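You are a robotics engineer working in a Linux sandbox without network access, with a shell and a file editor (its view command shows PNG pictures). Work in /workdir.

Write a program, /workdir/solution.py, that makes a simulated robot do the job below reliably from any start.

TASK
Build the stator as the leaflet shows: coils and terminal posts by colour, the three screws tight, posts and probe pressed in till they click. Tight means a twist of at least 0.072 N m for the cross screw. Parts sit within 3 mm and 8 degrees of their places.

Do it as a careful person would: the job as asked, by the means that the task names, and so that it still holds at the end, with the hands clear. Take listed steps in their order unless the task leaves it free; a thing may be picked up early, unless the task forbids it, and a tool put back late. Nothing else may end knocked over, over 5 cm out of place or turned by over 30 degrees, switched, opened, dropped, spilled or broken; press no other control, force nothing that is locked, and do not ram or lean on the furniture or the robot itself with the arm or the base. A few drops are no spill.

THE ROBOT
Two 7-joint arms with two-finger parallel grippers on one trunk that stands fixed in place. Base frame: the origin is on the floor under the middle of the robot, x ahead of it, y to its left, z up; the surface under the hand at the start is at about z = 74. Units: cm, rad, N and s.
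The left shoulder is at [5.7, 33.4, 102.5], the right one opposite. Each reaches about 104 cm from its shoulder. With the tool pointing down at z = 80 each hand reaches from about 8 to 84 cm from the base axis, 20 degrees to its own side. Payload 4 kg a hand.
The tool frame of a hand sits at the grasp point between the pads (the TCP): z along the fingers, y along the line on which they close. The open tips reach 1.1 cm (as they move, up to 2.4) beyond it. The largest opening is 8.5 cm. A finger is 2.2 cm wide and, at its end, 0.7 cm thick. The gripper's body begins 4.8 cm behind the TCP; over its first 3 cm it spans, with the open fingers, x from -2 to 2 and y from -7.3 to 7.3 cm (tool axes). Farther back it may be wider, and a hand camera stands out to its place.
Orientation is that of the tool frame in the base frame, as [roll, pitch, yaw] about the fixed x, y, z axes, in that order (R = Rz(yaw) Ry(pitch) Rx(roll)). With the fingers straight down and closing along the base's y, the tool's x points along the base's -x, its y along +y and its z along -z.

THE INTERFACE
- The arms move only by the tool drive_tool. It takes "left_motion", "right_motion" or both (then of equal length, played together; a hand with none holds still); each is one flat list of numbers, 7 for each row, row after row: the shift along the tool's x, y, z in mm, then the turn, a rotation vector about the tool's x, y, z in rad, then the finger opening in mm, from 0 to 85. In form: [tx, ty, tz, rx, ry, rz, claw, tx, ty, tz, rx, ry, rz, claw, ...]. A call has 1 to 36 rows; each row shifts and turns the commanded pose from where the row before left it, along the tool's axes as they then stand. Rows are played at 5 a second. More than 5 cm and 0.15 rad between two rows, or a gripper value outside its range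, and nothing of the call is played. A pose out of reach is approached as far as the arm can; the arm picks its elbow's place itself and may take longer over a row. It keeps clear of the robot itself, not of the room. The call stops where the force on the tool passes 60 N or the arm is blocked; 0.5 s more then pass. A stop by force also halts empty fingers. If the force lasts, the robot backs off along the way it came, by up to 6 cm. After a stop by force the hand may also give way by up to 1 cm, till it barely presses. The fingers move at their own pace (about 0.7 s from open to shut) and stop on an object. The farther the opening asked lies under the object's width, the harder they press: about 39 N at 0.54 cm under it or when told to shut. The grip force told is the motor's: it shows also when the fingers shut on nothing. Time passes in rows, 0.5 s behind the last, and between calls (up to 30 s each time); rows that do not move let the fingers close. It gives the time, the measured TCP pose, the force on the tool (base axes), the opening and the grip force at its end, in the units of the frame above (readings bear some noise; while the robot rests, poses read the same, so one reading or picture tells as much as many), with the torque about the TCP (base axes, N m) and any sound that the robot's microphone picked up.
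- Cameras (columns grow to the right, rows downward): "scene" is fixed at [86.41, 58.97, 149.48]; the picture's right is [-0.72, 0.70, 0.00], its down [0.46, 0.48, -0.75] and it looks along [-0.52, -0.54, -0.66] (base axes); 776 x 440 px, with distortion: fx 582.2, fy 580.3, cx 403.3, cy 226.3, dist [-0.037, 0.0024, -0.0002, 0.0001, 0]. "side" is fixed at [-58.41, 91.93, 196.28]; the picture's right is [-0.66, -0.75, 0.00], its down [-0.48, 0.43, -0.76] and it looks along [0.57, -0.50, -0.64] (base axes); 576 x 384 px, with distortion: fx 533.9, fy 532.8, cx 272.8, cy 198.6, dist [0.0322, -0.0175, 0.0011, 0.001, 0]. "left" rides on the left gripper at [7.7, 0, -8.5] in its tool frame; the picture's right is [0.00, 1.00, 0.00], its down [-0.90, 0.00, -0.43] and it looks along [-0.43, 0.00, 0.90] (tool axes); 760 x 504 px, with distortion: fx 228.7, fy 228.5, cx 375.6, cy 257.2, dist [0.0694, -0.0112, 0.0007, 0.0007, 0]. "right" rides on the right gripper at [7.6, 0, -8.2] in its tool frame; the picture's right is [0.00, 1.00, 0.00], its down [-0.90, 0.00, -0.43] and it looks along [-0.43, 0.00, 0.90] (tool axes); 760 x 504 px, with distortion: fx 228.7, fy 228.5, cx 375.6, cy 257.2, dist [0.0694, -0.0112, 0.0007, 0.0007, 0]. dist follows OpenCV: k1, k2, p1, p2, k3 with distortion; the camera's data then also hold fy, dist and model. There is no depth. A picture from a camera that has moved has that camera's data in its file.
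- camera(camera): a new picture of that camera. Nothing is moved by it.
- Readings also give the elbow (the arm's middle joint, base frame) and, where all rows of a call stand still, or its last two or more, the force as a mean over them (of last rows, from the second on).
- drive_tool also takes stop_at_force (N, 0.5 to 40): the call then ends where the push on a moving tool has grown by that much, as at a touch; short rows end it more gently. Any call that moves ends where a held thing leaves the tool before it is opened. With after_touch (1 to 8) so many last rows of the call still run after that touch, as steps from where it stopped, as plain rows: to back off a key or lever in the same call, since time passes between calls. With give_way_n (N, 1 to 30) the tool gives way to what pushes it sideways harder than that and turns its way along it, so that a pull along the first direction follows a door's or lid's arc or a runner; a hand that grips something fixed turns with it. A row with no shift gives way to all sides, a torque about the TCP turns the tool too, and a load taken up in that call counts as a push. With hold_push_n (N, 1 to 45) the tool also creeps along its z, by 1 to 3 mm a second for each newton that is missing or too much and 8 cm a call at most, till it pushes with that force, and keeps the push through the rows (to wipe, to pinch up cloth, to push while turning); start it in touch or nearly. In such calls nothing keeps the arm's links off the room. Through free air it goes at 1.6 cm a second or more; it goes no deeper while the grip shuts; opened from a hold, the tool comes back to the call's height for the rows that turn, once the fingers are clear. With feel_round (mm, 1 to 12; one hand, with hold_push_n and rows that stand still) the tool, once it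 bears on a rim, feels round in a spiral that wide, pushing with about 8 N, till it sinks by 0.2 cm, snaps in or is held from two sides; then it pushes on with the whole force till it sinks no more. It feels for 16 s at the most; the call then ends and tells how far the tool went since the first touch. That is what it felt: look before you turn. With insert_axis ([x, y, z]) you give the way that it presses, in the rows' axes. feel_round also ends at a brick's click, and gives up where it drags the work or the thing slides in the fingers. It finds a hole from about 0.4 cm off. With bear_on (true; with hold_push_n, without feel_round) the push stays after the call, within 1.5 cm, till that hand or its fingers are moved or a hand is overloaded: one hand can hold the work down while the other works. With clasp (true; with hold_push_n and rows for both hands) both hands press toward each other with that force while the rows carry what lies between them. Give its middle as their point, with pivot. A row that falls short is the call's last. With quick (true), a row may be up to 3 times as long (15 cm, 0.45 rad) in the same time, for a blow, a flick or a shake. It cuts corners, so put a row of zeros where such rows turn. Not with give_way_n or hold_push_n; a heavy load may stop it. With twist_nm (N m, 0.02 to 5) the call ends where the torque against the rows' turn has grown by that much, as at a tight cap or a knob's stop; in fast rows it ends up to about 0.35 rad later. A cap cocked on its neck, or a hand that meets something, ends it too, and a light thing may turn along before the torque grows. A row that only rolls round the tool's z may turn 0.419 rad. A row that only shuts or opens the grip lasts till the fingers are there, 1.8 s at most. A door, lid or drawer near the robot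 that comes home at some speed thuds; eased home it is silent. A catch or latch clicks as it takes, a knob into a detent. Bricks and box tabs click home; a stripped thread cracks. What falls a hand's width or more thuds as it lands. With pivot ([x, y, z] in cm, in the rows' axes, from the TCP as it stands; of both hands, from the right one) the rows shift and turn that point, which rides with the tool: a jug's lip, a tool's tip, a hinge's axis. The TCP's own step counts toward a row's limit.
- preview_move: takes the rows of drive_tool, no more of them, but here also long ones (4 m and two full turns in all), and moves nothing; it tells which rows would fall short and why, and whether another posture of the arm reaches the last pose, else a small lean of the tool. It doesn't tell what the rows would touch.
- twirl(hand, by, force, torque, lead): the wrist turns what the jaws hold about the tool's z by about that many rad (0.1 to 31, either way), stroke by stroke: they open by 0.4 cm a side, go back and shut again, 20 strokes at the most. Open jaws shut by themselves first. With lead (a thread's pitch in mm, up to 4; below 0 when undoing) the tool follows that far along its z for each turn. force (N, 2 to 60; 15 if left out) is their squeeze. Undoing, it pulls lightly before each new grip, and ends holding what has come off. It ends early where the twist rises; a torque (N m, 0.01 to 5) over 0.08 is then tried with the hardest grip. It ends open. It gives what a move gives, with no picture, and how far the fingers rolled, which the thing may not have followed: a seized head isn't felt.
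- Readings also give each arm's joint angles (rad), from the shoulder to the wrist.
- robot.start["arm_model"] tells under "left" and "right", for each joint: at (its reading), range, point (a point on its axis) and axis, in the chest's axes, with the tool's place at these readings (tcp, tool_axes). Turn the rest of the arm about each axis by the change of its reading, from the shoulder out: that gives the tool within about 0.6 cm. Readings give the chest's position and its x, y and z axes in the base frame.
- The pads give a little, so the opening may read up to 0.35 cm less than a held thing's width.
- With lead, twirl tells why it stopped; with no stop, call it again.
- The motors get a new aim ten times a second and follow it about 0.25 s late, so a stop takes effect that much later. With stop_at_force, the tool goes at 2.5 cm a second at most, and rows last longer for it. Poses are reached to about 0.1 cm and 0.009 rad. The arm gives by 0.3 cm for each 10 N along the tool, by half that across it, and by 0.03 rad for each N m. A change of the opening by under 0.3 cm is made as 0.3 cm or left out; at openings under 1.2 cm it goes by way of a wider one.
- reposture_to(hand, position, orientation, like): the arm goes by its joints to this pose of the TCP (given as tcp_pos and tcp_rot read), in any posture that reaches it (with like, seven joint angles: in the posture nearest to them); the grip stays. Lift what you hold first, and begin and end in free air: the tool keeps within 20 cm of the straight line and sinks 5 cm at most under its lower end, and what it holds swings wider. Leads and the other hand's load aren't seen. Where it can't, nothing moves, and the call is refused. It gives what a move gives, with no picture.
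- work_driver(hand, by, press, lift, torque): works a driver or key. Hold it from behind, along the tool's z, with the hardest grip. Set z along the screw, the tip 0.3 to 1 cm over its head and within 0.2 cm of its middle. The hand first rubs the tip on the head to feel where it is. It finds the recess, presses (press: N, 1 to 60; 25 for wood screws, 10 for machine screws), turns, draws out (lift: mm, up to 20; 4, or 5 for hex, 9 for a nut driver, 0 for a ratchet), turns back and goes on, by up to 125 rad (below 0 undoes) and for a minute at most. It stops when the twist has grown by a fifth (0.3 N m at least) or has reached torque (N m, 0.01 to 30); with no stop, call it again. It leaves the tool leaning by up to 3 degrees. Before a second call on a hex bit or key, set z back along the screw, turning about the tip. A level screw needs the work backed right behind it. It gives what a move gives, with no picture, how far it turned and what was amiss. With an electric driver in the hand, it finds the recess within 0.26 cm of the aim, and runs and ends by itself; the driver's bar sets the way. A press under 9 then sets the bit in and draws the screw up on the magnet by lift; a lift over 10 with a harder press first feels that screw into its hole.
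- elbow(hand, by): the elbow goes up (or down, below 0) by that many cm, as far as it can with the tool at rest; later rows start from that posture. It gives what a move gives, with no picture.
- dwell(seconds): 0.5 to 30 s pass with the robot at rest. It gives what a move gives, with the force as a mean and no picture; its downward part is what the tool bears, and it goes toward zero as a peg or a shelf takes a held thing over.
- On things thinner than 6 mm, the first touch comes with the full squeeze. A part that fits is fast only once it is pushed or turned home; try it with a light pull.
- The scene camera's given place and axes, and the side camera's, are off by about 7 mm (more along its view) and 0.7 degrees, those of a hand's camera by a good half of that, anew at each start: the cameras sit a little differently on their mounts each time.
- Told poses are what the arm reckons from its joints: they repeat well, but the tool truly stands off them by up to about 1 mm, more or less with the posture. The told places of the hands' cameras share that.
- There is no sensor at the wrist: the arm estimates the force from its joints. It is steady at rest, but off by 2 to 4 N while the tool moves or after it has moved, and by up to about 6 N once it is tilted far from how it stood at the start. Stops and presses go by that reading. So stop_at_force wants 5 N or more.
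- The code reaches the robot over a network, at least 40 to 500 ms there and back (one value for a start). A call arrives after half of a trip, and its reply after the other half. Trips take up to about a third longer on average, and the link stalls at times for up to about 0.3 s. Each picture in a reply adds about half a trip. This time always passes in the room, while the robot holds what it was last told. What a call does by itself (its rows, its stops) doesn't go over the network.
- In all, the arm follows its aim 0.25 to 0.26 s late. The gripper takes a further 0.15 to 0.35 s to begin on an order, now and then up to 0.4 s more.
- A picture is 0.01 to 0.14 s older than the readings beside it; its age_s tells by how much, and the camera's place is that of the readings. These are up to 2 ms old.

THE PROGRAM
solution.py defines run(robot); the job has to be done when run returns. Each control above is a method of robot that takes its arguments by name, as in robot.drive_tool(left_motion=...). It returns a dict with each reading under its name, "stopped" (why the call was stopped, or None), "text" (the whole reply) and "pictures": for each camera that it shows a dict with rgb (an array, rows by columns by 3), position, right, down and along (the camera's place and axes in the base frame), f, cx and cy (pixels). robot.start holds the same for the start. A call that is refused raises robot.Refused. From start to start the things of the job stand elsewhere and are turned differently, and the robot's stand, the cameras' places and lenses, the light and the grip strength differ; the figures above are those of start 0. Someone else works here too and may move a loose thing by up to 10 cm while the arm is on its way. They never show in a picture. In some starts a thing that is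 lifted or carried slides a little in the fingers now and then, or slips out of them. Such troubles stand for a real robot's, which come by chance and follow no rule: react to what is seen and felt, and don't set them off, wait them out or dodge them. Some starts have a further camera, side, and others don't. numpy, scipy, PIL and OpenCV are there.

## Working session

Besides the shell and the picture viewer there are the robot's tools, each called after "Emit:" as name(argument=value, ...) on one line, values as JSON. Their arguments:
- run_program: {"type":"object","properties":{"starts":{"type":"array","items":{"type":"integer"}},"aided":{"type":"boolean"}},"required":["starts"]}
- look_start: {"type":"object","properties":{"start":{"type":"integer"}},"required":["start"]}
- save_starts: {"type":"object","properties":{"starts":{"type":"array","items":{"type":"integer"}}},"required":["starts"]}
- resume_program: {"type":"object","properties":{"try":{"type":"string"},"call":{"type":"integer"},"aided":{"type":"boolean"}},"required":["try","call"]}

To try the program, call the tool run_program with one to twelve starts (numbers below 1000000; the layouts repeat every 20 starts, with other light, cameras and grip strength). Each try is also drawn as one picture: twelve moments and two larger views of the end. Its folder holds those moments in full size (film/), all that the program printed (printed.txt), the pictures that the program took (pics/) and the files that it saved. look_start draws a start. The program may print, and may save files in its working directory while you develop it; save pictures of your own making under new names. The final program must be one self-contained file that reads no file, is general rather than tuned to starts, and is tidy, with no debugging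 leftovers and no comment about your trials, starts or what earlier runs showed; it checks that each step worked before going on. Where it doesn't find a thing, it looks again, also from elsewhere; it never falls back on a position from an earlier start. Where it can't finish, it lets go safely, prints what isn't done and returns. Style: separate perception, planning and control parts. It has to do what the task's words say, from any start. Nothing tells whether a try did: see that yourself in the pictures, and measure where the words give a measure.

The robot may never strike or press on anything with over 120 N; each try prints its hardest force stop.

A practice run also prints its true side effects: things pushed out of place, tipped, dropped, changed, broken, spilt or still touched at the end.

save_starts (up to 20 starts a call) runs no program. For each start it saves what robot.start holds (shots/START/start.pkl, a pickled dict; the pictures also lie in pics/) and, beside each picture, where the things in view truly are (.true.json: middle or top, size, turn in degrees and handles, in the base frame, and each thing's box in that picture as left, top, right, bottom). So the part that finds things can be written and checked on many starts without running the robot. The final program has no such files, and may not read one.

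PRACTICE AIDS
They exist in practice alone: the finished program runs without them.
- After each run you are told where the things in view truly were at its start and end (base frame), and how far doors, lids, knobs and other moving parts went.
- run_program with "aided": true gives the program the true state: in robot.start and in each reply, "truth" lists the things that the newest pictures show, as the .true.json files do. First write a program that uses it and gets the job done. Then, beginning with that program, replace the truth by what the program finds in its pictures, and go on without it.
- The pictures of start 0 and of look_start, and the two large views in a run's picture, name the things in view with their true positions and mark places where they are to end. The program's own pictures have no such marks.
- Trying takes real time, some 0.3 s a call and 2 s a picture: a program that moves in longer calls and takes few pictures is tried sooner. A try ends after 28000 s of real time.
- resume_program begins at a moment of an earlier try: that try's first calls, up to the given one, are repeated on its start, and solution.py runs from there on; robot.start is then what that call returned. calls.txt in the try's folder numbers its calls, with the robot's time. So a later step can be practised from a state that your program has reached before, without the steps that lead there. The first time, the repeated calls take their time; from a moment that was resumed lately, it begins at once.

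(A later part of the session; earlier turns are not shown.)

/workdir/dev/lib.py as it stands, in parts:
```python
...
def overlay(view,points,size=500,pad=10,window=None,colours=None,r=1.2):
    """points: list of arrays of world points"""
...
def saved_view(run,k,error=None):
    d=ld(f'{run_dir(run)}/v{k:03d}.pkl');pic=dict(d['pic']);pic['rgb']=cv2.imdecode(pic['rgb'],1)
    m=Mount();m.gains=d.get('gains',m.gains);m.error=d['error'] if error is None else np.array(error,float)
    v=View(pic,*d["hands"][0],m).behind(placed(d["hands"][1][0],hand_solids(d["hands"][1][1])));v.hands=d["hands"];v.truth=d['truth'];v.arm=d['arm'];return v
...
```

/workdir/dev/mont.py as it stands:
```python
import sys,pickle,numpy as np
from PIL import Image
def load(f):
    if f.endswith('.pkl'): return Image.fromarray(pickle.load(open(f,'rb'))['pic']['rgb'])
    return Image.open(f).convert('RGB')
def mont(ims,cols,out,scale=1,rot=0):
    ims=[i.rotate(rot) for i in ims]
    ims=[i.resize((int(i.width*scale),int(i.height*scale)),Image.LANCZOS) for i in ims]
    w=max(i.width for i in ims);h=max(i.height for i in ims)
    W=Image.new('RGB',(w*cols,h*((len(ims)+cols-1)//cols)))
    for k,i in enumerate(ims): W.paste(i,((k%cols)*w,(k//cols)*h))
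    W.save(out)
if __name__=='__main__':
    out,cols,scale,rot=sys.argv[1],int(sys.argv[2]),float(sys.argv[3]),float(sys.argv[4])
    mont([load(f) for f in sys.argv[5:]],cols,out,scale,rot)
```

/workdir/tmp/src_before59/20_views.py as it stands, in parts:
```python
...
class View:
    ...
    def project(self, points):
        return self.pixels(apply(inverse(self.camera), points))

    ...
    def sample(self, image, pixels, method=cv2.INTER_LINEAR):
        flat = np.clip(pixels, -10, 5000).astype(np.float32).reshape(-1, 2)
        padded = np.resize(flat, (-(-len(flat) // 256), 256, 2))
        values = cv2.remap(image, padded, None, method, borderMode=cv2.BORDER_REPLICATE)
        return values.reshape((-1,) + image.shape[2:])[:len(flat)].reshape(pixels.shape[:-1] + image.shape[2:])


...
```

```bash
cd /workdir; cat src/32_tasks.py; cat dev/hooks.py; cat dev/lib.py; ls runs | tail -80 | tr '\n' ' '
```

```text
HOVER, CARRY, BACK_OFF = 8.0, 3.0, 5.0
# How far a hand may lean, and by how much that is turned aside from the way to its shoulder.
LEANS = rad([(0, 0), (7, 0), (13, 0), (20, 0), (27, 0), (10, 75), (10, -75), (20, 75), (20, -75)])


@dataclass
class Grasp:
    """The tool's pose in a part's frame once shut on it, the part's width there, and the opening before.

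    A low grasp has its fingertips so near the bench that they first feel for it; then it may sidle towards the part.
    Slack is doubt about the width. For a lengthwise grasp it doesn't matter which end is which.
    Fingers that shut on nothing try again, deeper by the reserve.
    """
    tool: np.ndarray
    width: float
    opening: float
    cost: float = 0.0
    low: bool = False
    slack: float = 0.0
    sidle: float = 0.0
    lengthwise: bool = False
    reserve: float = 0.0


def radial_grasps(angle, inner, outer, tips, leans=(0,)):
    """Grasps from above across a curved part, between two radii."""
    width = outer - inner
    return [Grasp(turn(z=angle) @ upright(inner + width / 2, 0, tips, yaw) @ turn(y=lean) @ frame(DOWN)
                  @ shift(z=-fingertip(width)), width, width + 1.1, 8 * abs(lean))
            for yaw in (-np.pi / 2, np.pi / 2) for lean in leans]


COIL_GRASPS = radial_grasps(0, COIL_OUTER - COIL_WIDTH, COIL_OUTER, COIL_GRIP, rad([0, -9, 9]))
RING_GRASPS = [grasp for angle in rad([0, 68, 112, 180, 235, 305])
               for grasp in radial_grasps(angle, np.sqrt(RING_INNER ** 2 - PAD_HALF_WIDTH ** 2), RING_OUTER, 0.15)]


def low_grasps(thing, ground, held, width, opening, toward, leans):
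    """Grasps with the fingertips down at the bench; the hand leans toward a point, for more reach or room.

    Ground is a frame on the bench between the pads, which must reach past the held points of the thing.
    """
    centre, held = ground[:3, 3], apply(thing.pose, held)
    corners = [(x * PAD_HALF_WIDTH, y * (opening / 2 + PAD_THICKNESS), fingertip(opening))
               for x in (-1, 1) for y in (-1, 1)]
    grasps = []
    for flip, (lean, aside) in itertools.product((0, np.pi), leans):
        tool = ground @ turn(z=flip) @ frame(DOWN) @ shift(z=-fingertip(width))
        tool = leaned(tool, np.r_[centre[:2], held[:, 2].max()], apply(about(centre, turn(z=aside)), toward), lean)
        tool = raised(tool, centre[2] + 0.08 - apply(tool, corners)[:, 2].min())
        depth = fingertip(width) - apply(inverse(tool), held)[:, 2].max()
        if depth > 0.15:
            grasps.append(Grasp(inverse(thing.pose) @ tool, width, opening, 4 * lean + ramp(depth, 0.4, 0), True))
    return grasps


def below(thing, station):
    """A frame on the bench below a height on a lying peg, with x towards its head."""
    return thing.pose @ inverse(thing.kind.rest) @ shift(x=station - thing.kind.peg.length / 2)


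def footing(thing):
    """The height of what a lying peg or coil rests on."""
    if thing.kind.peg:
        return below(thing, 0)[2, 3]
    return apply(thing.pose, np.r_[COIL_CORNERS, COIL_CORNERS + COIL_TOP * UP])[:, 2].min()


def cross_grasps(thing, station, play, shoulder, leans):
    """Grasps across a lying peg, with the pads' middle at a height on it."""
    peg = thing.kind.peg
    low, high, radius, _ = max((section for section in peg.sections
                                if section[0] < station + 0.8 and section[1] > station - 0.8), key=lambda s: s[2])
    if peg.width(station - PAD_HALF_WIDTH - 0.1, station + PAD_HALF_WIDTH + 0.1) > 2 * radius + 0.2:
        return []
    held = np.clip(station + 0.7 * (peg is SCREW), low, high)
    return low_grasps(thing, below(thing, station), [held * UP], 2 * radius, 2 * radius + play, shoulder, leans)


def toppled_grasps(thing, shoulder):
    """Grasps across a coil that has fallen over. A hand that leans toward the pin can stand it up again."""
    held = [(COIL_MIDDLE[0], 0, 2.8)]
    middle, corners = apply(thing.pose, held[0]), apply(thing.pose, COIL_CORNERS + 2.8 * UP)
    ground = upright(*middle[:2], footing(thing), np.arctan2(thing.pose[1, 2], thing.pose[0, 2]))
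    sides = apply(inverse(ground), corners)[:, 1]
    ground = ground @ shift(y=(sides.min() + sides.max()) / 2)
    ways = ((apply(ground, (50, 0, 0)), rad([(15, 0), (25, 0), (35, 0), (45, 0)])), (shoulder, LEANS))
    return [replace(grasp, cost=0.3 * grasp.cost, slack=0.4) for toward, leans in ways
            for grasp in low_grasps(thing, ground, held, 3.45, 5.5, toward, leans)]


def perch_grasps(thing, shoulder):
    """Wide grasps across a peg that doesn't lie on the bench, whose pose is known less well."""
    peg = thing.kind.peg
    if thing.kind.is_small:
        return [replace(grasp, slack=0.75, lengthwise=True)
                for grasp in low_grasps(thing, below(thing, peg.length / 2), [peg.middle], 1.3, 2.7, shoulder, LEANS)]
    grasps = []
    for station, pitch, flip in itertools.product((peg.waist, 15.0, 17.5, 8.0), rad([0, -15, 15, -30, 30]), (0, np.pi)):
        width = peg.width(station - PAD_HALF_WIDTH, station + PAD_HALF_WIDTH)
        tool = shift(z=station) @ turn(y=pitch + np.pi / 2) @ turn(z=flip) @ shift(z=1.3 - fingertip(width))
        grasps.append(Grasp(tool, width, width + 2.4, abs(pitch) + 0.3 * abs(station - peg.waist), slack=0.4))
    return grasps


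def waist_grasps(thing, shoulder):
    """Grasps of a lying peg that leave its head free for the other hand."""
    peg = thing.kind.peg
    return cross_grasps(thing, peg.waist, 1.1, shoulder, LEANS[:1] if peg is SCREW else LEANS[:2])


def head_grasp(peg, lean):
    """The grasp from beyond a peg's head. A leaning hand holds it nearer the pads' lower corner."""
    width = peg.width(peg.neck, peg.neck + PAD_LENGTH)
    tool = shift(z=peg.neck) @ turn(y=lean) @ frame(DOWN) @ shift(np.clip(2 * lean, -0.5, 0.5), 0, -fingertip(width))
    return Grasp(tool, width, width + 1.3, 8 * abs(lean), reserve=0.25)


def spun(grasp, count=12):
    """A grasp of a peg, from all sides."""
    return [replace(grasp, tool=turn(z=yaw) @ grasp.tool) for yaw in np.arange(count) * 2 * np.pi / count]


def any_grasps(thing, shoulder):
    """All the ways to take a thing up as it lies or stands."""
    peg = thing.kind.peg
    if thing.kind is RING:
        return RING_GRASPS
    if not peg:
        return COIL_GRASPS if thing.stands else toppled_grasps(thing, shoulder)
    if thing.stands:
        return [grasp for lean in rad([0, -10, 10, -20, 20]) for grasp in spun(head_grasp(peg, lean))]
    if peg is DRIVER:
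        return [replace(grasp, cost=grasp.cost + 0.25 * abs(station - peg.waist))
                for station in (peg.waist, 16.6, 8.8, 6.0, 3.2)
                for grasp in cross_grasps(thing, station, 1.3, shoulder, LEANS)]
    return [grasp for station in np.arange(-0.3, peg.length + 0.5, 0.45)
            for grasp in cross_grasps(thing, station, 0.8, shoulder, LEANS)]


def end_grasps(thing, shoulder):
    """Grasps from end to end, for a peg or coil that lies along something. They may be askew and off the middle."""
    if thing.stands or thing.kind is SCREWDRIVER:
        return []
    peg = thing.kind.peg
    ends = np.array([0 * UP, peg.length * UP] if peg else [(COIL_MIDDLE[0], 0, z) for z in (0, 5.7)])
    first, last = apply(thing.pose, ends)
    middle = upright(*(first + last)[:2] / 2, footing(thing), np.arctan2(*(last - first)[1::-1]) + np.pi / 2)
    length, doubt, grasps = ends[1, 2], 0 if peg else 0.5, []
    for skew, side in itertools.product((0, -0.3, 0.3, -0.6, 0.6), (0, -0.6, 0.6, -1.3, 1.3)):
        width = length * np.cos(skew) + (0.5 if peg else 2.0) * abs(skew)
        grasps += [replace(grasp, cost=grasp.cost + 1 + abs(side) + 2 * abs(skew), slack=doubt + 0.4 * abs(skew),
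                           sidle=0.7 * abs(side), lengthwise=True)
                   for grasp in low_grasps(thing, middle @ turn(z=skew) @ shift(x=side), ends, width,
                                           min(width + 1.3 + doubt, WIDEST), shoulder, LEANS[:5])]
    return grasps


def restings(kind, by_head):
    """How a thing may be left on the bench, best first, with its middle over the origin and the bench at zero.

    A peg that is held by its head is left aslant on its tip, to lie down.
    """
    poses = [shift(z=0.1) @ turn(y=0.3)] if by_head else [guise.rest for guise in (kind, *kind.toppled)]
    return [shift(*apply(pose, kind.middle) * [-1, -1, 0]) @ pose for pose in poses]


@dataclass
class Transfer:
    """A way for an arm to take a thing up, with the posture above it; then perhaps a goal and its posture."""
    cost: float
    arm: object
    thing: Thing
    grasp: Grasp
    first: np.ndarray
    goal: int = None
    last: np.ndarray = None


def plan_picks(arm, planner, thing, grasps):
    """The ways for an arm to take a thing up, best first. Those like one that was tried in vain come late."""
    tools = [thing.pose @ grasp.tool for grasp in grasps if not thing.defies_grip]
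    postures, costs = planner.descents(tools, [grasp.opening for grasp in grasps], HOVER)
    costs += [sum(1.0 * all(np.less(apart(tool, vain), (1.5, 0.4))) for vain in thing.tried[1:]) for tool in tools]
    return sorted((Transfer(cost + grasp.cost, arm, thing, grasp, posture)
                   for grasp, posture, cost in zip(grasps, postures, costs) if np.isfinite(cost)),
                  key=lambda pick: pick.cost)


def plan_placing(picks, planner, goals):
    """The best of the picks that can be brought to one of some goals, or None."""
    pairs = list(itertools.product(picks, range(len(goals))))
    postures, costs = planner.descents([goals[k] @ pick.grasp.tool for pick, k in pairs],
                                       [pick.grasp.width + 0.5 for pick, _ in pairs], HOVER)
    return cheapest(replace(pick, cost=pick.cost + cost + 0.04 * np.abs(posture - pick.first).sum(), goal=k,
                            last=posture) for (pick, k), posture, cost in zip(pairs, postures, costs))


def cheapest(plans):
    return min((plan for plan in plans if plan and np.isfinite(plan.cost)), key=lambda plan: plan.cost, default=None)


@dataclass
class Stance:
    """A pose of the tool, and the posture in which the arm comes to it or above it."""
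    cost: float
    arm: object
    tool: np.ndarray
    posture: np.ndarray


def plan_stance(arm, planner, tools, gap, height, costs=0.0):
    """The best of some poses for the tool to come down to from a height."""
    postures, more = planner.descents(tools, [gap] * len(tools), height)
    best = np.argmin(more + costs)
    return Stance((more + costs)[best], arm, tools[best], postures[best])


def plan_poke(arm, planner, point, tip, gap, height, heading=0.0):
    """The best way to bring a tip, given in the tool frame, down on a point, leaning as little as can be."""
    for lean in rad(np.r_[0:17:2, 22, 28]):
        tools = [leaned(upright(*point, yaw) @ frame(DOWN) @ shift(*-tip), point, planner.kinematics.shoulder, lean)
                 for yaw in heading + np.arange(12) * np.pi / 6]
        stance = plan_stance(arm, planner, tools, gap, height, 30 * lean)
        if np.isfinite(stance.cost):
            break
    return stance


def viewpoints(arm, planner, target, depth):
    """For each of twelve yaws, the best stance to look down on a point from."""
    leans = np.array([0, 0.25, 0.5])
    poses = [leaned(upright(*target, yaw) @ frame(DOWN) @ shift(-4, 0, -depth), target, planner.kinematics.shoulder,
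                    lean) for yaw in np.arange(12) * np.pi / 6 for lean in leans]
    postures, costs = planner.postures(poses)
    costs = np.where(planner.hand_room(poses, 4.0) > 2.5, costs, np.inf).reshape(12, -1) + 2 * leans
    return [Stance(costs.flat[k], arm, poses[k], postures[k]) for k in np.arange(12) * len(leans) + costs.argmin(1)]


def views_all_round(stances, roll):
    """Up to three of twelve viewpoints whose yaws differ widely, in the order of least turning from a roll."""
    triples = [[stance for stance in (stances[(first + k * apart_by) % 12] for k in range(3))
                if np.isfinite(stance.cost)] for first in range(12) for apart_by in (3, 4)]

    def cost(triple):
        rolls = [stance.posture[6] for stance in triple]
        return sum(stance.cost - 3 for stance in triple) + 0.05 * (max(rolls, default=0) - min(rolls, default=0))

    return sorted(min(triples, key=cost), key=lambda stance: -stance.posture[6] * np.sign(roll))


@dataclass
class Meeting:
    """Where a peg stands upright between a level hand at its waist and a hand at its head."""
    pose: np.ndarray
    waist: Grasp
    level: Stance
    above: Stance


def plan_meeting(giver, level, taker, above, kind, waist, head, spots):
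    """Plans a handover over one of some (x, y, z, cost), given both arms with their planners and grasps."""
    facing = turn(z=-np.arctan2(waist.tool[1, 2], waist.tool[0, 2]))
    height = (facing @ waist.tool)[2, 3]
    poses = np.array([upright(x, y, z - height, heading) for x, y, z, _ in spots
                      for heading in np.arange(16) * np.pi / 8])
    tools, extra = poses @ facing @ waist.tool, np.repeat(np.array(spots)[:, 3], 16)
    inward = -tools[:, 1, 2] * np.sign(level.kinematics.shoulder[1])
    roomy = np.flatnonzero((inward > 0.6) & (level.hand_room(tools, waist.opening) > 2.5)
                           & (level.surroundings.clearance(place_balls(poses, kind.balls)) > 2.5))
    postures, costs = level.stroke_costs([[tools[k], tools[k] @ shift(z=-BACK_OFF)] for k in roomy])
    costs += extra[roomy] + 0.6 * ramp(postures[:, 5], 0.9, 0.3)
    for index in np.argsort(costs)[:np.isfinite(costs).sum()]:
        pose, stance = poses[roomy[index]], Stance(costs[index], giver, tools[roomy[index]], postures[index])
        balls = np.r_[level.kinematics.links(stance.posture)[0] + [0, 0, 0, 4],
                      place_balls(stance.tool, hand_balls(waist.width))[0]]
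        beside = Planner(above.kinematics, above.joints, above.surroundings.with_balls(balls))
        heads = [pose @ turn(z=side * np.pi / 2) @ head.tool for side in (-1, 1)]
        other = plan_stance(taker, beside, heads, head.opening, HOVER)
        if np.isfinite(other.cost):
            return Meeting(pose @ facing, waist, stance, other)
    return None


import pickle as _pickle
np.set_printoptions(precision=2, suppress=True, linewidth=200)
_count = [0, 0, 0.0]; _seen = [None]
_log = open("log.txt", "w", buffering=1)
_hops = open("hops.txt", "w", buffering=1)
def note(*a): print(f"[{_count[1]} t={_count[2]:.0f} v{_count[0]}]", *a, file=_log)
_call = Rig.call
def _logged(self, control, **arguments):
    _before = _count[2], np.abs(getattr(self, arguments["hand"]).joints - arguments["like"]).max() if control == "reposture_to" else 0
    try:
        reply = _call(self, control, **arguments)
    except Refusal as e:
        note(f"   {control} REFUSED {str(e)[:24]}", arguments.get("hand"), np.array(arguments.get("like", [])), *[a.joints for a in self.arms])
        raise
    except Lost as e:
        _count[1] += 1; note("   LOST in", control, e.thing.kind.name, e.thing.middle, [a.gap for a in self.arms], "|", _seen[0]["stopped"], "|", " ".join(l for l in _seen[0]["text"].splitlines() if "heard" in l))
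        raise
    _count[1] += 1; _count[2] = reply.get("clock") or _count[2]
    self.last = reply
    if control == "reposture_to":
        a = getattr(self, arguments["hand"])
        print(_count[1], round(_count[2] - _before[0], 1), round(_before[1], 2), round(np.abs(a.joints - arguments["like"]).max(), 2), a.load and a.load.kind.name, a.pose[:3, 3], file=_hops)
    extra = [l for l in reply["text"].splitlines() if l.strip() and not re.match(r"(clock|stops so far|left_|right_|chest|(left|right) joints allow)", l)]
    extra = [l for l in extra if not reply["stopped"] or reply["stopped"] not in l]
    if control != "camera" and (reply["stopped"] or extra):
        note(f"   {control}: {str(reply['stopped']).split('; the commanded')[0]} | {' '.join(extra)[:420]}")
    return reply
Rig.call = _logged
_update = Arm.update
def _forces(self, reply):
    _update(self, reply); _seen[0] = reply
    if f"{self.name}_ft_force" in reply: self.force = np.array(reply[f"{self.name}_ft_force"], float)
Arm.update = _forces
_look = Arm.look
def _saving(self):
    view = _look(self)
    _count[0] += 1
    r = self.rig.last
    pic = dict(r["pictures"][self.name])
    pic["rgb"] = cv2.imencode(".png", pic["rgb"])[1]
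    hands = [(view.tool, view.gap), (self.other.pose, self.other.gap)]
    _pickle.dump(dict(pic=pic, hands=hands, error=self.mount.error.copy(), gains=self.mount.gains, truth=r.get("truth"), arm=self.name, joints=[a.joints for a in self.rig.arms], call=_count[1]), open(f"v{_count[0]:03d}.pkl", "wb"))
    return view
Arm.look = _saving
_KINDS = {k.name: k for k in [LEAFLET, *BIG_TO_SMALL]}
_STATE = None
def _plain(t): return t and {**t.__dict__, "kind": t.kind.name}
def _thing(d): return d and Thing(**{**d, "kind": _KINDS[d["kind"]]})
_HOLES = SCREW_HOLES + CLICK_HOLES
def note_truth(rig, thing):
    ts = [t for t in rig.last.get("truth") or [] if thing.kind.name.split()[-1] in t["name"] and distance(t["centre"], thing.middle) < 3]
    if ts:
        t = min(ts, key=lambda t: np.linalg.norm(t["centre"] - thing.middle))
        note("   truth", t["name"], np.array(t["centre"]) - thing.middle, "tilt", t["tilt"])
def checkpoint(job, steps=()):
    sc, h = job.scene, job.handler
    m = h.meeting and {**h.meeting.__dict__, **{k: {**getattr(h.meeting, k).__dict__} for k in ("waist", "level", "above")}}
    for k in ("level", "above") if m else (): m[k]["arm"] = m[k]["arm"].name
    state = dict(things=[_plain(t) for t in sc.things], fitted=[_plain(t) for t in sc.fitted], bare=np.packbits(sc.bare), bench=sc.bench, count=_count[:],
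                 arms=[dict(error=a.mount.error, gains=a.mount.gains, readings=a.mount.readings[-8:], load=_plain(a.load), claw=a.claw) for a in job.rig.arms],
                 left=len(steps), pegs={_HOLES.index(k): sc.fitted.index(v) for k, v in job.pegs.items()}, turned={_HOLES.index(k): v for k, v in job.turned.items()},
                 homes={k.name: v for k, v in h.homes.items()}, meeting=m)
    _pickle.dump(state, open(f"cp_{_count[1]}.pkl", "wb"))
    note("CHECKPOINT next:", steps[0][0] if steps else "-")
def restore(job, steps):
    if not _STATE: return steps
    import base64, zlib
    state = _pickle.loads(zlib.decompress(base64.b64decode(_STATE))); sc = job.scene
    sc.things, sc.fitted = [[_thing(d) for d in state[k]] for k in ("things", "fitted")]
    sc.bare = np.unpackbits(state["bare"])[:sc.bare.size].reshape(sc.bare.shape).astype(bool); sc.bench = state["bench"]; sc.surveyed = True
    _count[1:] = state["count"][1:]
    for a, d in zip(job.rig.arms, state["arms"]):
        a.mount.error, a.mount.gains, a.mount.readings, a.load, a.claw = d["error"], d["gains"], d["readings"], _thing(d["load"]), d["claw"]
    job.pegs = {_HOLES[k]: sc.fitted[v] for k, v in state.get("pegs", {}).items()}
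    job.turned.update({_HOLES[k]: v for k, v in state.get("turned", {}).items()})
    job.handler.homes = {_KINDS[k]: v for k, v in state.get("homes", {}).items()}
    m = state.get("meeting")
    if m:
        for k in ("level", "above"): m[k] = Stance(**{**m[k], "arm": getattr(job.rig, m[k]["arm"])})
        job.handler.meeting = Meeting(m["pose"], Grasp(**m["waist"]), m["level"], m["above"])
    return steps[len(steps) - state.get("left", len(steps) - len(sc.fitted) - 1):]
import glob,pickle,json,sys,time
sys.path.insert(0,'/workdir/dev')
for _f in sorted(glob.glob('/workdir/src/*.py')): exec(compile(open(_f).read(),_f,'exec'),globals())
from PIL import Image
from mont import mont
np.set_printoptions(precision=3,suppress=True,linewidth=170)
def ld(f): return pickle.load(open(f,'rb'))
def start_view(s,n):
    st=ld(f'/workdir/shots/{s}/start.pkl')
    tool=frame(Rotation.from_euler('xyz',st[n+'_tcp_rot']).as_matrix(),st[n+'_tcp_pos'])
    return View(st['pictures'][n],tool,st[n+'_finger_gap'],Mount())
def start_truth(s):
    seen={}
    for f in sorted(glob.glob(f'/workdir/shots/{s}/pics/*.true.json')):
        for t in json.load(open(f))['things']: seen[(t['name'],tuple(t['centre']))]=t
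    return list(seen.values())
def old_view(f,mount):
    d=ld(f); return View(d['pic'],frame(d['R'],d['p']),d['gap'],mount)
def overlay(view,points,size=500,pad=10,window=None,colours=None,r=1.2):
    """points: list of arrays of world points"""
    uvs=[view.project(p) for p in points]
    if window is None:
        al=np.concatenate(uvs); lo=al.min(0)-pad;hi=al.max(0)+pad
    else: lo,hi=np.array(window[:2],float),np.array(window[2:],float)
    s=size/max(hi-lo); wh=np.ceil((hi-lo)*s).astype(int) if window is not None else (size,size)
    if window is None: lo=(lo+hi)/2-size/s/2
    im=cv2.warpAffine(np.clip(view.image,0,255).astype(np.uint8),np.array([[s,0,-lo[0]*s],[0,s,-lo[1]*s]]),tuple(map(int,wh)),flags=cv2.INTER_CUBIC)
    cols=colours or [(255,0,255),(0,255,255),(255,128,0),(0,0,0),(255,255,255),(255,0,0),(0,0,255)]
    for k,uv in enumerate(uvs):
        for p in (uv-lo)*s:
            if np.abs(p).max()<5000: cv2.circle(im,(int(p[0]*16),int(p[1]*16)),int(r*16),cols[k%len(cols)],-1,cv2.LINE_AA,4)
    return Image.fromarray(im)
def outline_points(view,outline,pose):
    e=outline(apply(inverse(pose),view.eye));p=apply(pose,e.points);return p[view.sees(p)]
def pattern_points(pattern,pose): return [apply(pose,p) for _,p in pattern.marks]
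def run_dir(n): return sorted(glob.glob(f'/workdir/runs/{n:03d}_*'))[0] if isinstance(n,int) else n
def saved_view(run,k,error=None):
    d=ld(f'{run_dir(run)}/v{k:03d}.pkl');pic=dict(d['pic']);pic['rgb']=cv2.imdecode(pic['rgb'],1)
    m=Mount();m.gains=d.get('gains',m.gains);m.error=d['error'] if error is None else np.array(error,float)
    v=View(pic,*d["hands"][0],m).behind(placed(d["hands"][1][0],hand_solids(d["hands"][1][1])));v.hands=d["hands"];v.truth=d['truth'];v.arm=d['arm'];return v
def crop(v,window=(230,120,530,380),size=450): return overlay(v,[],size,window=window)
SURVEYS={int(d.split('start')[1]):d for d in glob.glob('/workdir/runs/02[01]_start*')}
SURVEYS.update({7:'/workdir/runs/023_start7',14:'/workdir/runs/023_start14'})
def survey(s,calibrated=True):
    vs=[saved_view(SURVEYS[s],k) for k in range(1,9)]
    for g in (vs[:4],vs[4:]):
        m=Mount()
        for v in g: v.mount=m
        if calibrated:
            calibrate_colours(g);calibrate_by_pads(g[::2])
    return vs
def all_truth(vs):
    return list({(t['name'],tuple(t['centre'])):t for v in vs for t in v.truth}.values())
def scatter(groups,title,size=330,lim=(0,1,0,1)):
    im=np.full((size,size,3),255,np.uint8)
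    for t in np.linspace(0,1,11):
        cv2.line(im,(int(t*(size-1)),0),(int(t*(size-1)),size),(225,225,225));cv2.line(im,(0,int(t*(size-1))),(size,int(t*(size-1))),(225,225,225))
    for pts,c in groups:
        for x,y in pts: cv2.circle(im,(int((x-lim[0])/(lim[1]-lim[0])*(size-1)),int((1-(y-lim[2])/(lim[3]-lim[2]))*(size-1))),2,c,-1)
    cv2.putText(im,title,(5,15),0,.5,(0,0,0));cv2.rectangle(im,(0,0),(size-1,size-1),(0,0,0));return Image.fromarray(im)
043_start58 044_start58 045_start58 046_start58 047_start58 048_start53 048_start54 048_start55 048_start56 048_start57 048_start59 048_start60 048_start61 048_start62 048_start63 048_start64 048_start65 049_start20 049_start21 049_start24 049_start33 049_start35 049_start37 049_start38 049_start39 050_start24 051_start21 052_start39 053_start66 053_start67 053_start68 053_start69 053_start70 053_start71 053_start72 053_start73 053_start74 053_start75 053_start76 053_start77 054_start72 055_start72 056_start78 056_start79 056_start80 056_start81 056_start82 056_start83 056_start84 056_start85 056_start86 056_start87 056_start88 056_start89 057_start0 057_start1 057_start2 057_start3 057_start4 057_start5 057_start8 057_start9 058_start10 058_start2 058_start4 058_start6 058_start7 058_start9 059_start100 059_start101 059_start90 059_start91 059_start92 059_start93 059_start94 059_start95 059_start96 059_start97 059_start98 059_start99 
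```

```bash
cd /workdir; ls runs/059_start99 | head; ls runs/059_start99/pics | wc -l; cat runs/059_start99/printed.txt | head -40; cat dev/t94.py; cat dev/t44.py; grep -n "aim\|head at screw\|felt" runs/056_start78/log.txt | head -30
```

```text
calls.txt
film
film.png
pics
printed.txt
solution.py
318
tightening screw 1: the screwdriver doesn't sit straight in the hand
tightening screw 1: the housing has been moved
tightening screw 1: the housing has been moved
tightening screw 1: the housing has been moved
tightening screw 2: the screwdriver doesn't sit straight in the hand
tightening screw 2: the housing has been moved
tightening screw 2: the housing has been moved
tightening screw 2: the housing has been moved
tightening screw 2: the housing has been moved
tightening screw 2: the housing has been moved
tightening screw 2: the housing has been moved
tightening screw 2: the screwdriver has got away
Not done: tightening screw 2, tightening screw 3, laying the screwdriver down, blue post, red post, yellow post, probe, putting the screwdriver back
from lib import *
# t94.py rundir x y z radius pics...
d='/workdir/runs/'+sys.argv[1]; p=np.array(list(map(float,sys.argv[2:5]))); R=float(sys.argv[5]); ims=[]
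for k in sys.argv[6:]:
    f=glob.glob(f'{d}/pics/{int(k):03d}_*.png')[0]; j=json.load(open(f[:-3]+'json')); j=j.get('camera',j) if isinstance(j.get('camera'),dict) else j
    rgb=np.array(Image.open(f).convert('RGB')); q=p-np.array(j['position']); c=np.array([q@np.array(j[a]) for a in ('right','down','along')])
    uv=np.array([j['cx'],j['cy']])+j['f']*c[:2]/c[2]; r=R*j['f']/np.linalg.norm(q); s=330/(2*r)
    im=cv2.warpAffine(rgb,np.array([[s,0,-(uv[0]-r)*s],[0,s,-(uv[1]-r)*s]]),(330,330),flags=cv2.INTER_CUBIC) if R else cv2.resize(rgb,(497,330))
    cv2.putText(im,k,(5,18),0,.6,(255,255,255),2); ims.append(Image.fromarray(im))
mont(ims,min(len(ims),5 if R else 3),'/workdir/tmp/m.png')
from lib import *
# t44.py run_start x y z radius views...
d=glob.glob(f'/workdir/runs/0{sys.argv[1]}_start{sys.argv[2]}')[0]; p=np.array(list(map(float,sys.argv[3:6]))); R=float(sys.argv[6]); ims=[]
for k in map(int,sys.argv[7:]):
    v=saved_view(d,k); uv=v.project(p); r=R*229/np.linalg.norm(p-v.eye)
    ims.append(overlay(v,[p[None]],330,window=(*(uv-r),*(uv+r))))
mont(ims,min(len(ims),5),'/workdir/tmp/m.png')
87:[252 t=633 v44] felt [-0.05  0.06  0.11] [-1.5  2.   2.2]
89:[258 t=646 v44] head at screw -0.04 [-0.8 -0.2  2.1] 0.72
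105:[310 t=789 v48] felt [ 0.04 -0.02  0.1 ] [ 3.9 -3.3  7.2]
107:[316 t=802 v48] head at screw 0.0 [0.  0.5 2.1] 0.71
117:[346 t=880 v50] felt [ 0.06 -0.01  0.02] [ 1.6 -0.3  1.5]
119:[352 t=893 v50] head at screw -0.1 [0.2 1.2 0.9] 0.71
133:[412 t=1036 v54] aim [ 52.13 -12.76  82.89] lean 0.0 [ 0.42  0.5   0.02  1.37 -0.01  1.27 -0.93]
143:[431 t=1251 v56] aim [ 62.16 -13.69  82.89] lean 0.1 [ 0.29  0.73 -0.09  0.96  0.06  1.45  1.74]
146:[436 t=1285 v57] aim [ 62.05 -13.67  82.78] lean 0.4 [ 0.37  0.73  0.1   0.96 -0.07  1.45 -1.86]
151:[451 t=1333 v59] aim [ 62.08 -13.81  82.85] lean 0.3 [ 0.31  0.74 -0.02  0.96  0.01  1.45 -0.86]
154:[459 t=1368 v60] aim [ 62.19 -13.79  82.79] lean 0.1 [ 0.27  0.74 -0.14  0.96  0.1   1.45  1.18]
159:[471 t=1403 v62] aim [ 62.06 -13.73  82.7 ] lean 0.1 [ 0.37  0.73  0.08  0.98 -0.06  1.44 -1.34]
162:[480 t=1480 v63] aim [ 62.05 -13.77  82.71] lean 0.4 [ 0.27  0.74 -0.12  0.96  0.08  1.45  0.15]
167:[492 t=1556 v65] aim [ 62.14 -13.71  82.72] lean 0.2 [ 0.28  0.73 -0.1   0.97  0.07  1.44  0.16]
175:[510 t=1708 v67] aim [57.95 -3.87 82.77] lean 0.4 [ 0.48  0.75 -0.07  0.94  0.05  1.46  2.07]
195:[573 t=2026 v71] felt [-0.13  0.04  0.27] [ 1.  -0.6  0.1]
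211:[613 t=2144 v74] felt [ 0.3  -0.07  0.33] [-3.5 -0.7  3.7]
227:[656 t=2259 v77] felt [-0.1   0.04  0.31] [1.8 0.7 1.1]
241:[695 t=2355 v79] felt [ 0.08 -0.1   1.06] [0.8 1.5 1.2]
```

```bash
cd /workdir; sed -n 315,372p src/24_scene.py; cat src/30_planning.py
```

```text
        return [planes for thing in things for planes in thing.solids]

    def unseen(self):
        """Room to keep out of: at first all of the bench, later either side, where other work may stand."""
        sides = self.CELLS[0, self.bare.sum(0) > 15, 1]
        top = self.bench + LEAFLET_TOP[2]
        if not len(sides):
            return [box((20, -200, 0), (200, 200, top))]
        return [box((20, -200, 0), (200, sides.min() - 12, top)), box((20, sides.max() + 12, 0), (200, 200, top))]

    def on_bench(self, spots, radius):
        """The share of bare bench around each spot."""
        cells = np.round(np.asarray(spots)[..., None, :2] + circle(radius, 12, 0)[:, :2] - self.CELLS[0, 0])
        inside = ((cells >= 0) & (cells < self.bare.shape)).all(-1)
        cells = np.clip(cells, 0, np.array(self.bare.shape) - 1).astype(int)
        return (self.bare[cells[..., 0], cells[..., 1]] & inside).mean(-1)

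    def inland(self, spots):
        """How far spots lie from the edge of the bench, which is the biggest bare patch."""
        patches = cv2.connectedComponents(cv2.erode(self.bare.astype(np.uint8), np.ones((3, 3))))[1]
        cells = self.CELLS[patches == np.bincount(patches[patches > 0], minlength=1).argmax()]
        return 1 - room_from([solid(cv2.convexHull(cells.astype(np.float32))[:, 0], 0, 1000)], spots)

    def risk(self, spots):
        """How bad it would be to drop a thing from each spot: high up, or near the edge, housing, rack or leaflet."""
        height, floor = spots[:, 2] - self.bench, spots * [1, 1, 0] + (self.bench + 0.1) * UP
        bounce = ramp(height, 5.5, 12)
        spread = 12 + 18 * bounce
        return (0.02 * height + 0.5 * bounce + 7 * ramp(self.inland(spots) / spread, 1, 0) ** 2
                + (0.3 + 1.4 * bounce) * ramp(distance(spots, self.housing.middle), 17, 7)
                + 0.6 * ramp(room_from(self.solids(kinds=[RACK]), floor), 6, 2)
                + 0.9 * ramp(room_from(self.solids(kinds=[LEAFLET]), floor) / spread, 0.9, 0))

    def has_room(self, kind, poses):
        """Whether a thing would lie well on the bench and clear of all others, in each pose."""
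        balls = place_balls(poses, kind.balls)
        return ((room_from(self.solids(), balls[..., :3]) > balls[..., 3] + 2)
                & (self.on_bench(balls[..., :3], 4) > 0.7)).all(1)

    def free_spots(self, radius):
        """Places on the bench with bare room around them."""
        spots = self.CELLS[::2, ::2][self.bare[::2, ::2]]
        spots = np.c_[spots, np.full(len(spots), self.bench)]
        spots = spots[(self.on_bench(spots, radius + 1) > 0.8) & (self.on_bench(spots, radius / 2) > 0.8)]
        return spots[room_from(self.solids(), spots + 0.3 * UP) > radius]

    def note_bench(self, view):
        spots = np.concatenate([self.CELLS, np.full(self.bare.shape + (1,), self.bench)], -1)
        self.bare |= view.sees(spots, 0.3) & (view.shows("bench", view.project(spots)) > 0.6)

    def find_leaflet(self, views):
        places = np.array(list(itertools.product(np.arange(50, 112, 2.0), np.arange(-36, 37, 3.0),
                                                 rad(np.arange(-42, 43, 7.0)))))
        scores = agreement(views, LEAFLET.pattern, places, self.bench)
        score, (x, y, yaw) = max((climb(views, LEAFLET.pattern, places[k], self.bench, 1.5)
                                  for k in np.argsort(-scores)[:6]), key=lambda pair: pair[0])
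        if score > 0.5:
            pose = fit(views, leaflet_outline, upright(x, y, self.bench, yaw), [1, 1, 0, 0, 0, 0.05], (8, 5, 3, 2)).pose


# ======================================================================================
# Planning: what the arms can reach, what is in their way, and how to get there
# ======================================================================================

class Kinematics:
    """One arm's model. All methods work on many postures at once."""

    def __init__(self, model, chest):
        self.zero = np.array(model["at"])
        self.low, self.high = np.array(model["range"]).T + np.array([[0.1], [-0.1]])
        self.low[[3, 5]], self.high[0] = (0.22, 0.15), 1.22
        self.points = apply(chest, model["point"])
        self.axes = unit(np.array(model["axis"]) @ chest[:3, :3].T)
        tool_axes = Rotation.from_matrix(np.array(model["tool_axes"]).T).as_matrix()
        self.tool = chest @ frame(tool_axes, model["tcp"])
        self.shoulder = self.points[1]
        self.column = np.array([[*(self.shoulder - depth * UP), 5.5] for depth in (0, 8, 16, 24)])

    def forward(self, joints):
        """The joints' places and axes, and the tool's pose."""
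        angles = np.atleast_2d(joints) - self.zero
        moved = np.tile(np.eye(4), (len(angles), 1, 1))
        points, axes = [], []
        for angle, point, axis in zip(angles.T, self.points, self.axes):
            points.append(moved[:, :3, :3] @ point + moved[:, :3, 3])
            axes.append(moved[:, :3, :3] @ axis)
            cross = np.cross(np.eye(3), axis)
            link = np.tile(np.eye(4), (len(angles), 1, 1))
            link[:, :3, :3] += (np.sin(angle)[:, None, None] * cross
                                + (1 - np.cos(angle))[:, None, None] * (cross @ cross))
            link[:, :3, 3] = point - link[:, :3, :3] @ point
            moved = moved @ link
        return np.stack(points, 1), np.stack(axes, 1), moved @ self.tool

    def solve(self, poses, seeds, rounds=30):
        """Postures near the seeds that reach the poses, and which of them do."""
        joints = np.clip(np.atleast_2d(seeds), self.low, self.high)
        poses = np.broadcast_to(poses, (len(joints), 4, 4))
        for count in range(rounds + 1):
            points, axes, tools = self.forward(joints)
            twist = Rotation.from_matrix(poses[:, :3, :3] @ tools[:, :3, :3].transpose(0, 2, 1))
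            error = np.c_[(poses[:, :3, 3] - tools[:, :3, 3]) / 30, twist.as_rotvec()]
            if count == rounds:
                return joints, np.linalg.norm(error, axis=1) < 0.002
            columns = np.concatenate([np.cross(axes, tools[:, None, :3, 3] - points) / 30, axes], 2)
            jacobian = columns.transpose(0, 2, 1)
            damping = 1e-4 + 0.05 * (error ** 2).sum(1)
            pseudo = columns @ np.linalg.inv(jacobian @ columns + damping[:, None, None] * np.eye(6))
            ease = -0.3 * self.strain(joints)[1] * (count < rounds - 8)
            change = ease + (pseudo @ (error - (jacobian @ ease[..., None])[..., 0])[..., None])[..., 0]
            change /= np.maximum(1, np.abs(change).max(1, keepdims=True) / 0.5)
            joints = np.clip(joints + change, self.low, self.high)

    def carry(self, places, seeds):
        """Postures that bring the tool to places with the wrist left as in the seeds, and which do."""
        joints, moving = np.array(seeds), [0, 1, 3]
        for _ in range(12):
            points, axes, tools = self.forward(joints)
            error = places - tools[:, :3, 3]
            columns = np.cross(axes, tools[:, None, :3, 3] - points)[:, moving]
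            system = columns @ columns.transpose(0, 2, 1) + 30 * np.eye(3)
            joints[:, moving] += np.clip(np.linalg.solve(system, columns @ error[..., None])[..., 0], -0.3, 0.3)
            joints = np.clip(joints, self.low, self.high)
        return joints, np.linalg.norm(error, axis=1) < 4

    def strain(self, joints):
        """How far the elbow is swung out and joints crowd their limits; also the gradient."""
        over = np.maximum(joints - self.high + 0.35, 0) - np.maximum(self.low + 0.35 - joints, 0)
        swing = joints * [0, 0, 1, 0, 0, 0, 0]
        return (2 * over ** 2 + 0.25 * swing ** 2).sum(-1), 4 * over + 0.5 * swing

    def seeds(self, pose):
        """Elbow-up postures that face the pose, with the wrist turned various ways."""
        wrist = apply(pose, [0, 0, -31]) - self.points[0]
        heading = np.clip(np.arctan2(wrist[1], wrist[0]) * np.sign(self.axes[0, 2]), -2, 2)
        rolls = (0,) if pose[2, 2] < -0.8 else (-1.7, 1.7)
        return np.array([[heading, 0.7, 0, 1.5, roll, 1.1, spin] for roll in rolls for spin in (-2, 0, 2)])

    def links(self, joints):
        """Balls (x, y, z, radius) along the upper arm and forearm."""
        points = self.forward(joints)[0]
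        centres = np.stack([points[:, a] + t * (points[:, b] - points[:, a])
                            for a, b in ((1, 3), (3, 5)) for t in np.linspace(0.2, 1, 5)], 1)
        return np.concatenate([centres, np.full(centres.shape[:2] + (1,), 5.5)], 2)


def hand_balls(gap):
    """Balls (x, y, z, radius) that cover the hand and wrist, in the tool frame."""
    tip, half, skin = fingertip(gap), gap / 2, PAD_THICKNESS / 2
    finger = [(x, half + skin, tip - z, skin)
              for x in np.linspace(-1, 1, 4) * (PAD_HALF_WIDTH - skin) for z in (skin, 1.0, 1.7, 2.4)]
    finger += [(0, half + 0.8, tip - 3.9, 1.3), (0, half + 1.5, tip - 5.4, 1.7),
               (0, 3.3 + gap / 4, -5.5, 2.0), (0, 4.0 + gap / 7, -8.0, 2.0), (0, 1.6, -7.0, 2.3),
               (7.8, 1.2, -9.0, 2.6)]
    wrist = [(0, 0, z, 4.8) for z in (-12, -16, -20, -25, -30)] + [(6, 0, -17, 3.5), (4.5, 0, -10.5, 2.4)]
    return np.r_[finger, np.array(finger) * [1, -1, 1, 1], wrist]


class Surroundings:
    """What an arm has to keep clear of: the bench, convex solids and the other arm's balls."""

    def __init__(self, bench, solids, balls):
        self.bench, self.solids, self.balls = bench, solids, balls

    def with_balls(self, balls):
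        return Surroundings(self.bench, self.solids, np.r_[self.balls, balls])

    def clearance(self, balls):
        """The least room that each set of balls has."""
        centres, radii = balls[..., :3], balls[..., 3]
        room = room_from(self.solids, centres)
        if len(self.balls):
            squares = ((centres ** 2).sum(-1)[..., None] - 2 * centres @ self.balls[:, :3].T
                       + (self.balls[:, :3] ** 2).sum(-1))
            room = np.minimum(room, (np.sqrt(np.maximum(squares, 0)) - self.balls[:, 3]).min(-1))
        above = centres[..., 2] - self.bench + np.where(radii < 0.5, 1.0, 0.0)
        return (np.minimum(room, above) - radii).min(-1)


class Planner:
    """Finds postures and routes for one arm, as it stands, in given surroundings."""

    def __init__(self, kinematics, joints, surroundings):
        self.kinematics, self.joints, self.surroundings = kinematics, joints, surroundings

    def hand_room(self, poses, gap):
        return self.surroundings.clearance(place_balls(poses, hand_balls(gap)))

    def arm_is_clear(self, joints):
        return (self.surroundings.clearance(self.kinematics.links(joints)) > 2) & (np.abs(joints[:, 2]) < 1.6)

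    def postures(self, poses):
        """The easiest posture for each pose and its cost, which is infinite out of reach."""
        arm = self.kinematics
        best, costs = np.tile(self.joints, (len(poses), 1)), np.full(len(poses), np.inf)
        near = [k for k, pose in enumerate(poses)
                if np.linalg.norm(apply(pose, [0, 0, -31]) - arm.shoulder) < 73.6]
        if not near:
            return best, costs
        seeds = [np.r_[arm.seeds(poses[k]), [self.joints]] for k in near]
        owners = np.repeat(near, [len(group) for group in seeds])
        joints, reached = arm.solve(np.array(poses)[owners], np.concatenate(seeds))
        reached &= self.arm_is_clear(joints)
        cost = arm.strain(joints)[0] + 0.04 * np.abs(joints - self.joints).sum(1)
        for owner, posture, value in zip(owners[reached], joints[reached], cost[reached]):
            if value < costs[owner]:
                best[owner], costs[owner] = posture, value
        return best, costs

    def stroke_costs(self, strokes):
        """Postures and costs for strokes: lists of poses, passed in line from the first on."""
        if not len(strokes):
            return np.zeros((0, 7)), np.zeros(0)
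        strokes = np.array(strokes)
        postures, costs = self.postures(strokes[:, 0])
        alive = np.flatnonzero(np.isfinite(costs))
        joints = postures[alive]
        for poses in strokes[alive, 1:].transpose(1, 0, 2, 3) if len(alive) else ():
            joints, reached = self.kinematics.solve(poses, joints, 14)
            costs[alive] += np.where(reached & self.arm_is_clear(joints), self.kinematics.strain(joints)[0], np.inf)
        return postures, costs

    def descents(self, tools, gaps, height):
        """Postures at a height above tool poses, and what it costs to go down from there."""
        room = np.array([self.hand_room(tool, gap)[0] for tool, gap in zip(tools, gaps)])
        postures, costs = np.tile(self.joints, (len(tools), 1)), np.full(len(tools), np.inf)
        free = np.flatnonzero(room > 0.03)
        postures[free], costs[free] = self.stroke_costs([[raised(tools[k], height), tools[k]] for k in free])
        return postures, costs + 0.8 * ramp(room, 1.2, 0)

    def way_is_clear(self, joints, tools, balls, margin):
        """Whether a way keeps its margin, or at least as much room as there is at its ends."""
        room = self.surroundings.clearance(np.concatenate(
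            [place_balls(tools, balls), self.kinematics.links(joints)], 1))
        gone = [np.linalg.norm(tools[:, :3, 3] - end[:3, 3], axis=1) for end in tools[[0, -1]]]
        wanted = np.minimum(room[0] + 0.2 * gone[0], room[-1] + 0.2 * gone[1]) - 0.2
        return bool((room >= np.minimum(margin, wanted)).all())

    def hop_is_clear(self, first, last, balls, margin):
        """Whether the arm may go by its joints from one posture to another."""
        count = int(8 + 12 * np.abs(last - first).max())
        joints = np.linspace(first, last, count)
        tools = self.kinematics.forward(joints)[2]
        path = tools[:, :3, 3]
        return (np.linalg.norm(path - np.linspace(path[0], path[-1], count), axis=1).max() < 16
                and path[:, 2].min() > path[[0, -1], 2].min() - 3.5
                and self.way_is_clear(joints, tools, balls, margin))

    def line_is_clear(self, first, last, balls, margin):
        """Whether the tool may go straight from one pose to another."""
        length, angle = apart(first, last)
        tools, joints = [first] + between(first, last, int(max(length / 2.5, angle / 0.15)) + 1), [self.joints]
        for tool in tools[1:]:
            posture, reached = self.kinematics.solve(tool, joints[-1], 8)
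            if not reached[0]:
                return False
            joints.append(posture[0])
        return self.way_is_clear(np.array(joints), np.array(tools), balls, margin)

    def detours(self, goal):
        """Postures between the present one and the goal, higher up or to the side."""
        arm = self.kinematics
        ends = arm.forward([self.joints, goal])[2][:, :3, 3]
        outward = np.array([0, np.sign(arm.shoulder[1]), 0])
        places, seeds = [], []
        for t in np.linspace(0, 1, 7):
            place = ends[0] + t * (ends[1] - ends[0])
            back = unit((arm.shoulder - place) * [1, 1, 0])
            for lift, draw, side in ((0, 0, 0), (3, 0, 0), (1, 9, 0), (1, -9, 0), (1, -17, 0), (7, 0, 0), (13, 0, 0),
                                     (8, 8, 0), (10, 0, 16), (22, 0, 0), (22, 14, 0), (22, -12, 0)):
                places.append(place + lift * UP + draw * back + side * outward)
                seeds.append(self.joints + t * (goal - self.joints))
        seeds = np.array(seeds)
        seeds[:, 5] = np.maximum(seeds[:, 5], 0.7)
        stops, reached = arm.carry(np.array(places), seeds)
        return stops[reached]

    def lanes(self, goal):
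        """Postures all along the way and beside it, with the tool as high and as turned as at either end."""
        seeds = np.array([self.joints, goal])
        tools = self.kinematics.forward(seeds)[2]
        ends = tools[:, :3, 3]
        spots = ends[0] + grid(*[np.arange(-96, 97, 8.0)] * 2, 0)
        spots = np.r_[ends, spots[distance(spots[:, None], np.linspace(*ends, 12)).min(1) < 17]]
        stops = [(frame(tool[:3, :3], (*spot[:2], z)), seed) for tool, seed in zip(tools, seeds) if tool[2, 2] < -0.6
                 for z in np.unique(ends[:, 2].round(1)) for spot in spots]
        if not stops:
            return seeds[:0]
        postures, reached = self.kinematics.solve(*map(np.array, zip(*stops)), 20)
        return postures[reached & self.arm_is_clear(postures)]

    def hop_costs(self, nodes, risk):
        """What hops between postures cost: their time, or with a load their time and length weighed by risk."""
        times = 2.8 * np.abs(nodes[:, None] - nodes).max(2)
        if not risk:
            return 1.1 + times
        costs, places = np.zeros_like(times), self.kinematics.forward(nodes)[2][:, :3, 3]
        for k, node in enumerate(nodes):
            joints = node + np.array([1, 3, 5])[:, None, None] / 6 * (nodes[k:] - node)
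            risks = risk(self.kinematics.forward(joints.reshape(-1, 7))[2]).reshape(3, -1).mean(0)
            lengths = np.linalg.norm(places[k:] - places[k], axis=1)
            costs[k:, k] = costs[k, k:] = 0.3 + (0.2 + times[k, k:] + 0.12 * lengths) * (0.15 + risks)
        return costs

    def route(self, goal, balls, margin, risk=None):
        """Postures that lead to the goal posture by clear hops, or None. Hops are tested as they come in question."""
        stops = np.r_[self.detours(goal), self.lanes(goal)] if risk else self.detours(goal)
        room = self.surroundings.clearance(place_balls(self.kinematics.forward(np.r_[[goal], stops])[2], balls))
        nodes = np.r_[[self.joints, goal], stops[room[1:] > margin]]
        costs, clear = self.hop_costs(nodes, risk), {}
        for _ in range(400 if risk else 1500):
            following, path = dijkstra(costs, indices=1, return_predecessors=True)[1], [0]
            if following[0] < 0:
                break
            while path[-1] != 1:
                path.append(following[path[-1]])
            for hop in sorted(zip(path, path[1:]), key=min):
                clear[hop] = hop in clear or self.hop_is_clear(*nodes[list(hop)], balls, margin)
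                if not clear[hop]:
                    costs[hop] = costs[hop[::-1]] = np.inf
                    break
            else:
                return nodes[path[1:]]
        return self.route(goal, balls, margin) if risk else None
```

```bash
cd /workdir/dev; cat > t100.py <<'E'
from lib import *
import random
items=[]
for d in sorted(glob.glob('/workdir/runs/05[36]_start*')+glob.glob('/workdir/runs/048_start*')):
    for l in open(d+'/log.txt'):
        m=re.match(r'\[(\d+) t=\d+ v(\d+)\] aim \[\s*(\S+)\s+(\S+)\s+([\d.]+)',l)
        if m: items.append((d,int(m[2]),np.array([float(m[3]),float(m[4]),float(m[5])-0.6])))
print(len(items))
pickle.dump(items,open('/workdir/tmp/aims.pkl','wb'))
random.seed(1); ims=[]
for d,k,p in random.sample(items,40):
    v=saved_view(d,k); uv=v.project(p); r=1.6*229/np.linalg.norm(p-v.eye)
    ims.append(overlay(v,[p[None]],170,window=(*(uv-r),*(uv+r))))
mont(ims,10,'/workdir/tmp/m2.png')
E
python t100.py; sed -n 1,5p ../runs/059_start99/calls.txt; ls ../runs/059_start99/pics | sed -n 80,130p | tr '\n' ' '
```

```text
303
1 1.6 s drive_tool
2 3.1 s drive_tool
3 5.3 s reposture_to
4 6.8 s reposture_to
5 9.7 s reposture_to
1133_left.png 1135_left.json 1135_left.png 1137_left.json 1137_left.png 1162_right.json 1162_right.png 1164_right.json 1164_right.png 1166_right.json 1166_right.png 116_left.json 116_left.png 1170_right.json 1170_right.png 1195_left.json 1195_left.png 1197_left.json 1197_left.png 1199_left.json 1199_left.png 1223_right.json 1223_right.png 1225_right.json 1225_right.png 1227_right.json 1227_right.png 1231_right.json 1231_right.png 1257_left.json 1257_left.png 1259_left.json 1259_left.png 125_left.json 125_left.png 1262_left.json 1262_left.png 1287_right.json 1287_right.png 1289_right.json 1289_right.png 1291_right.json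 1291_right.png 1295_right.json 1295_right.png 1310_left.json 1310_left.png 1312_left.json 1312_left.png 1314_left.json 1314_left.png 
```

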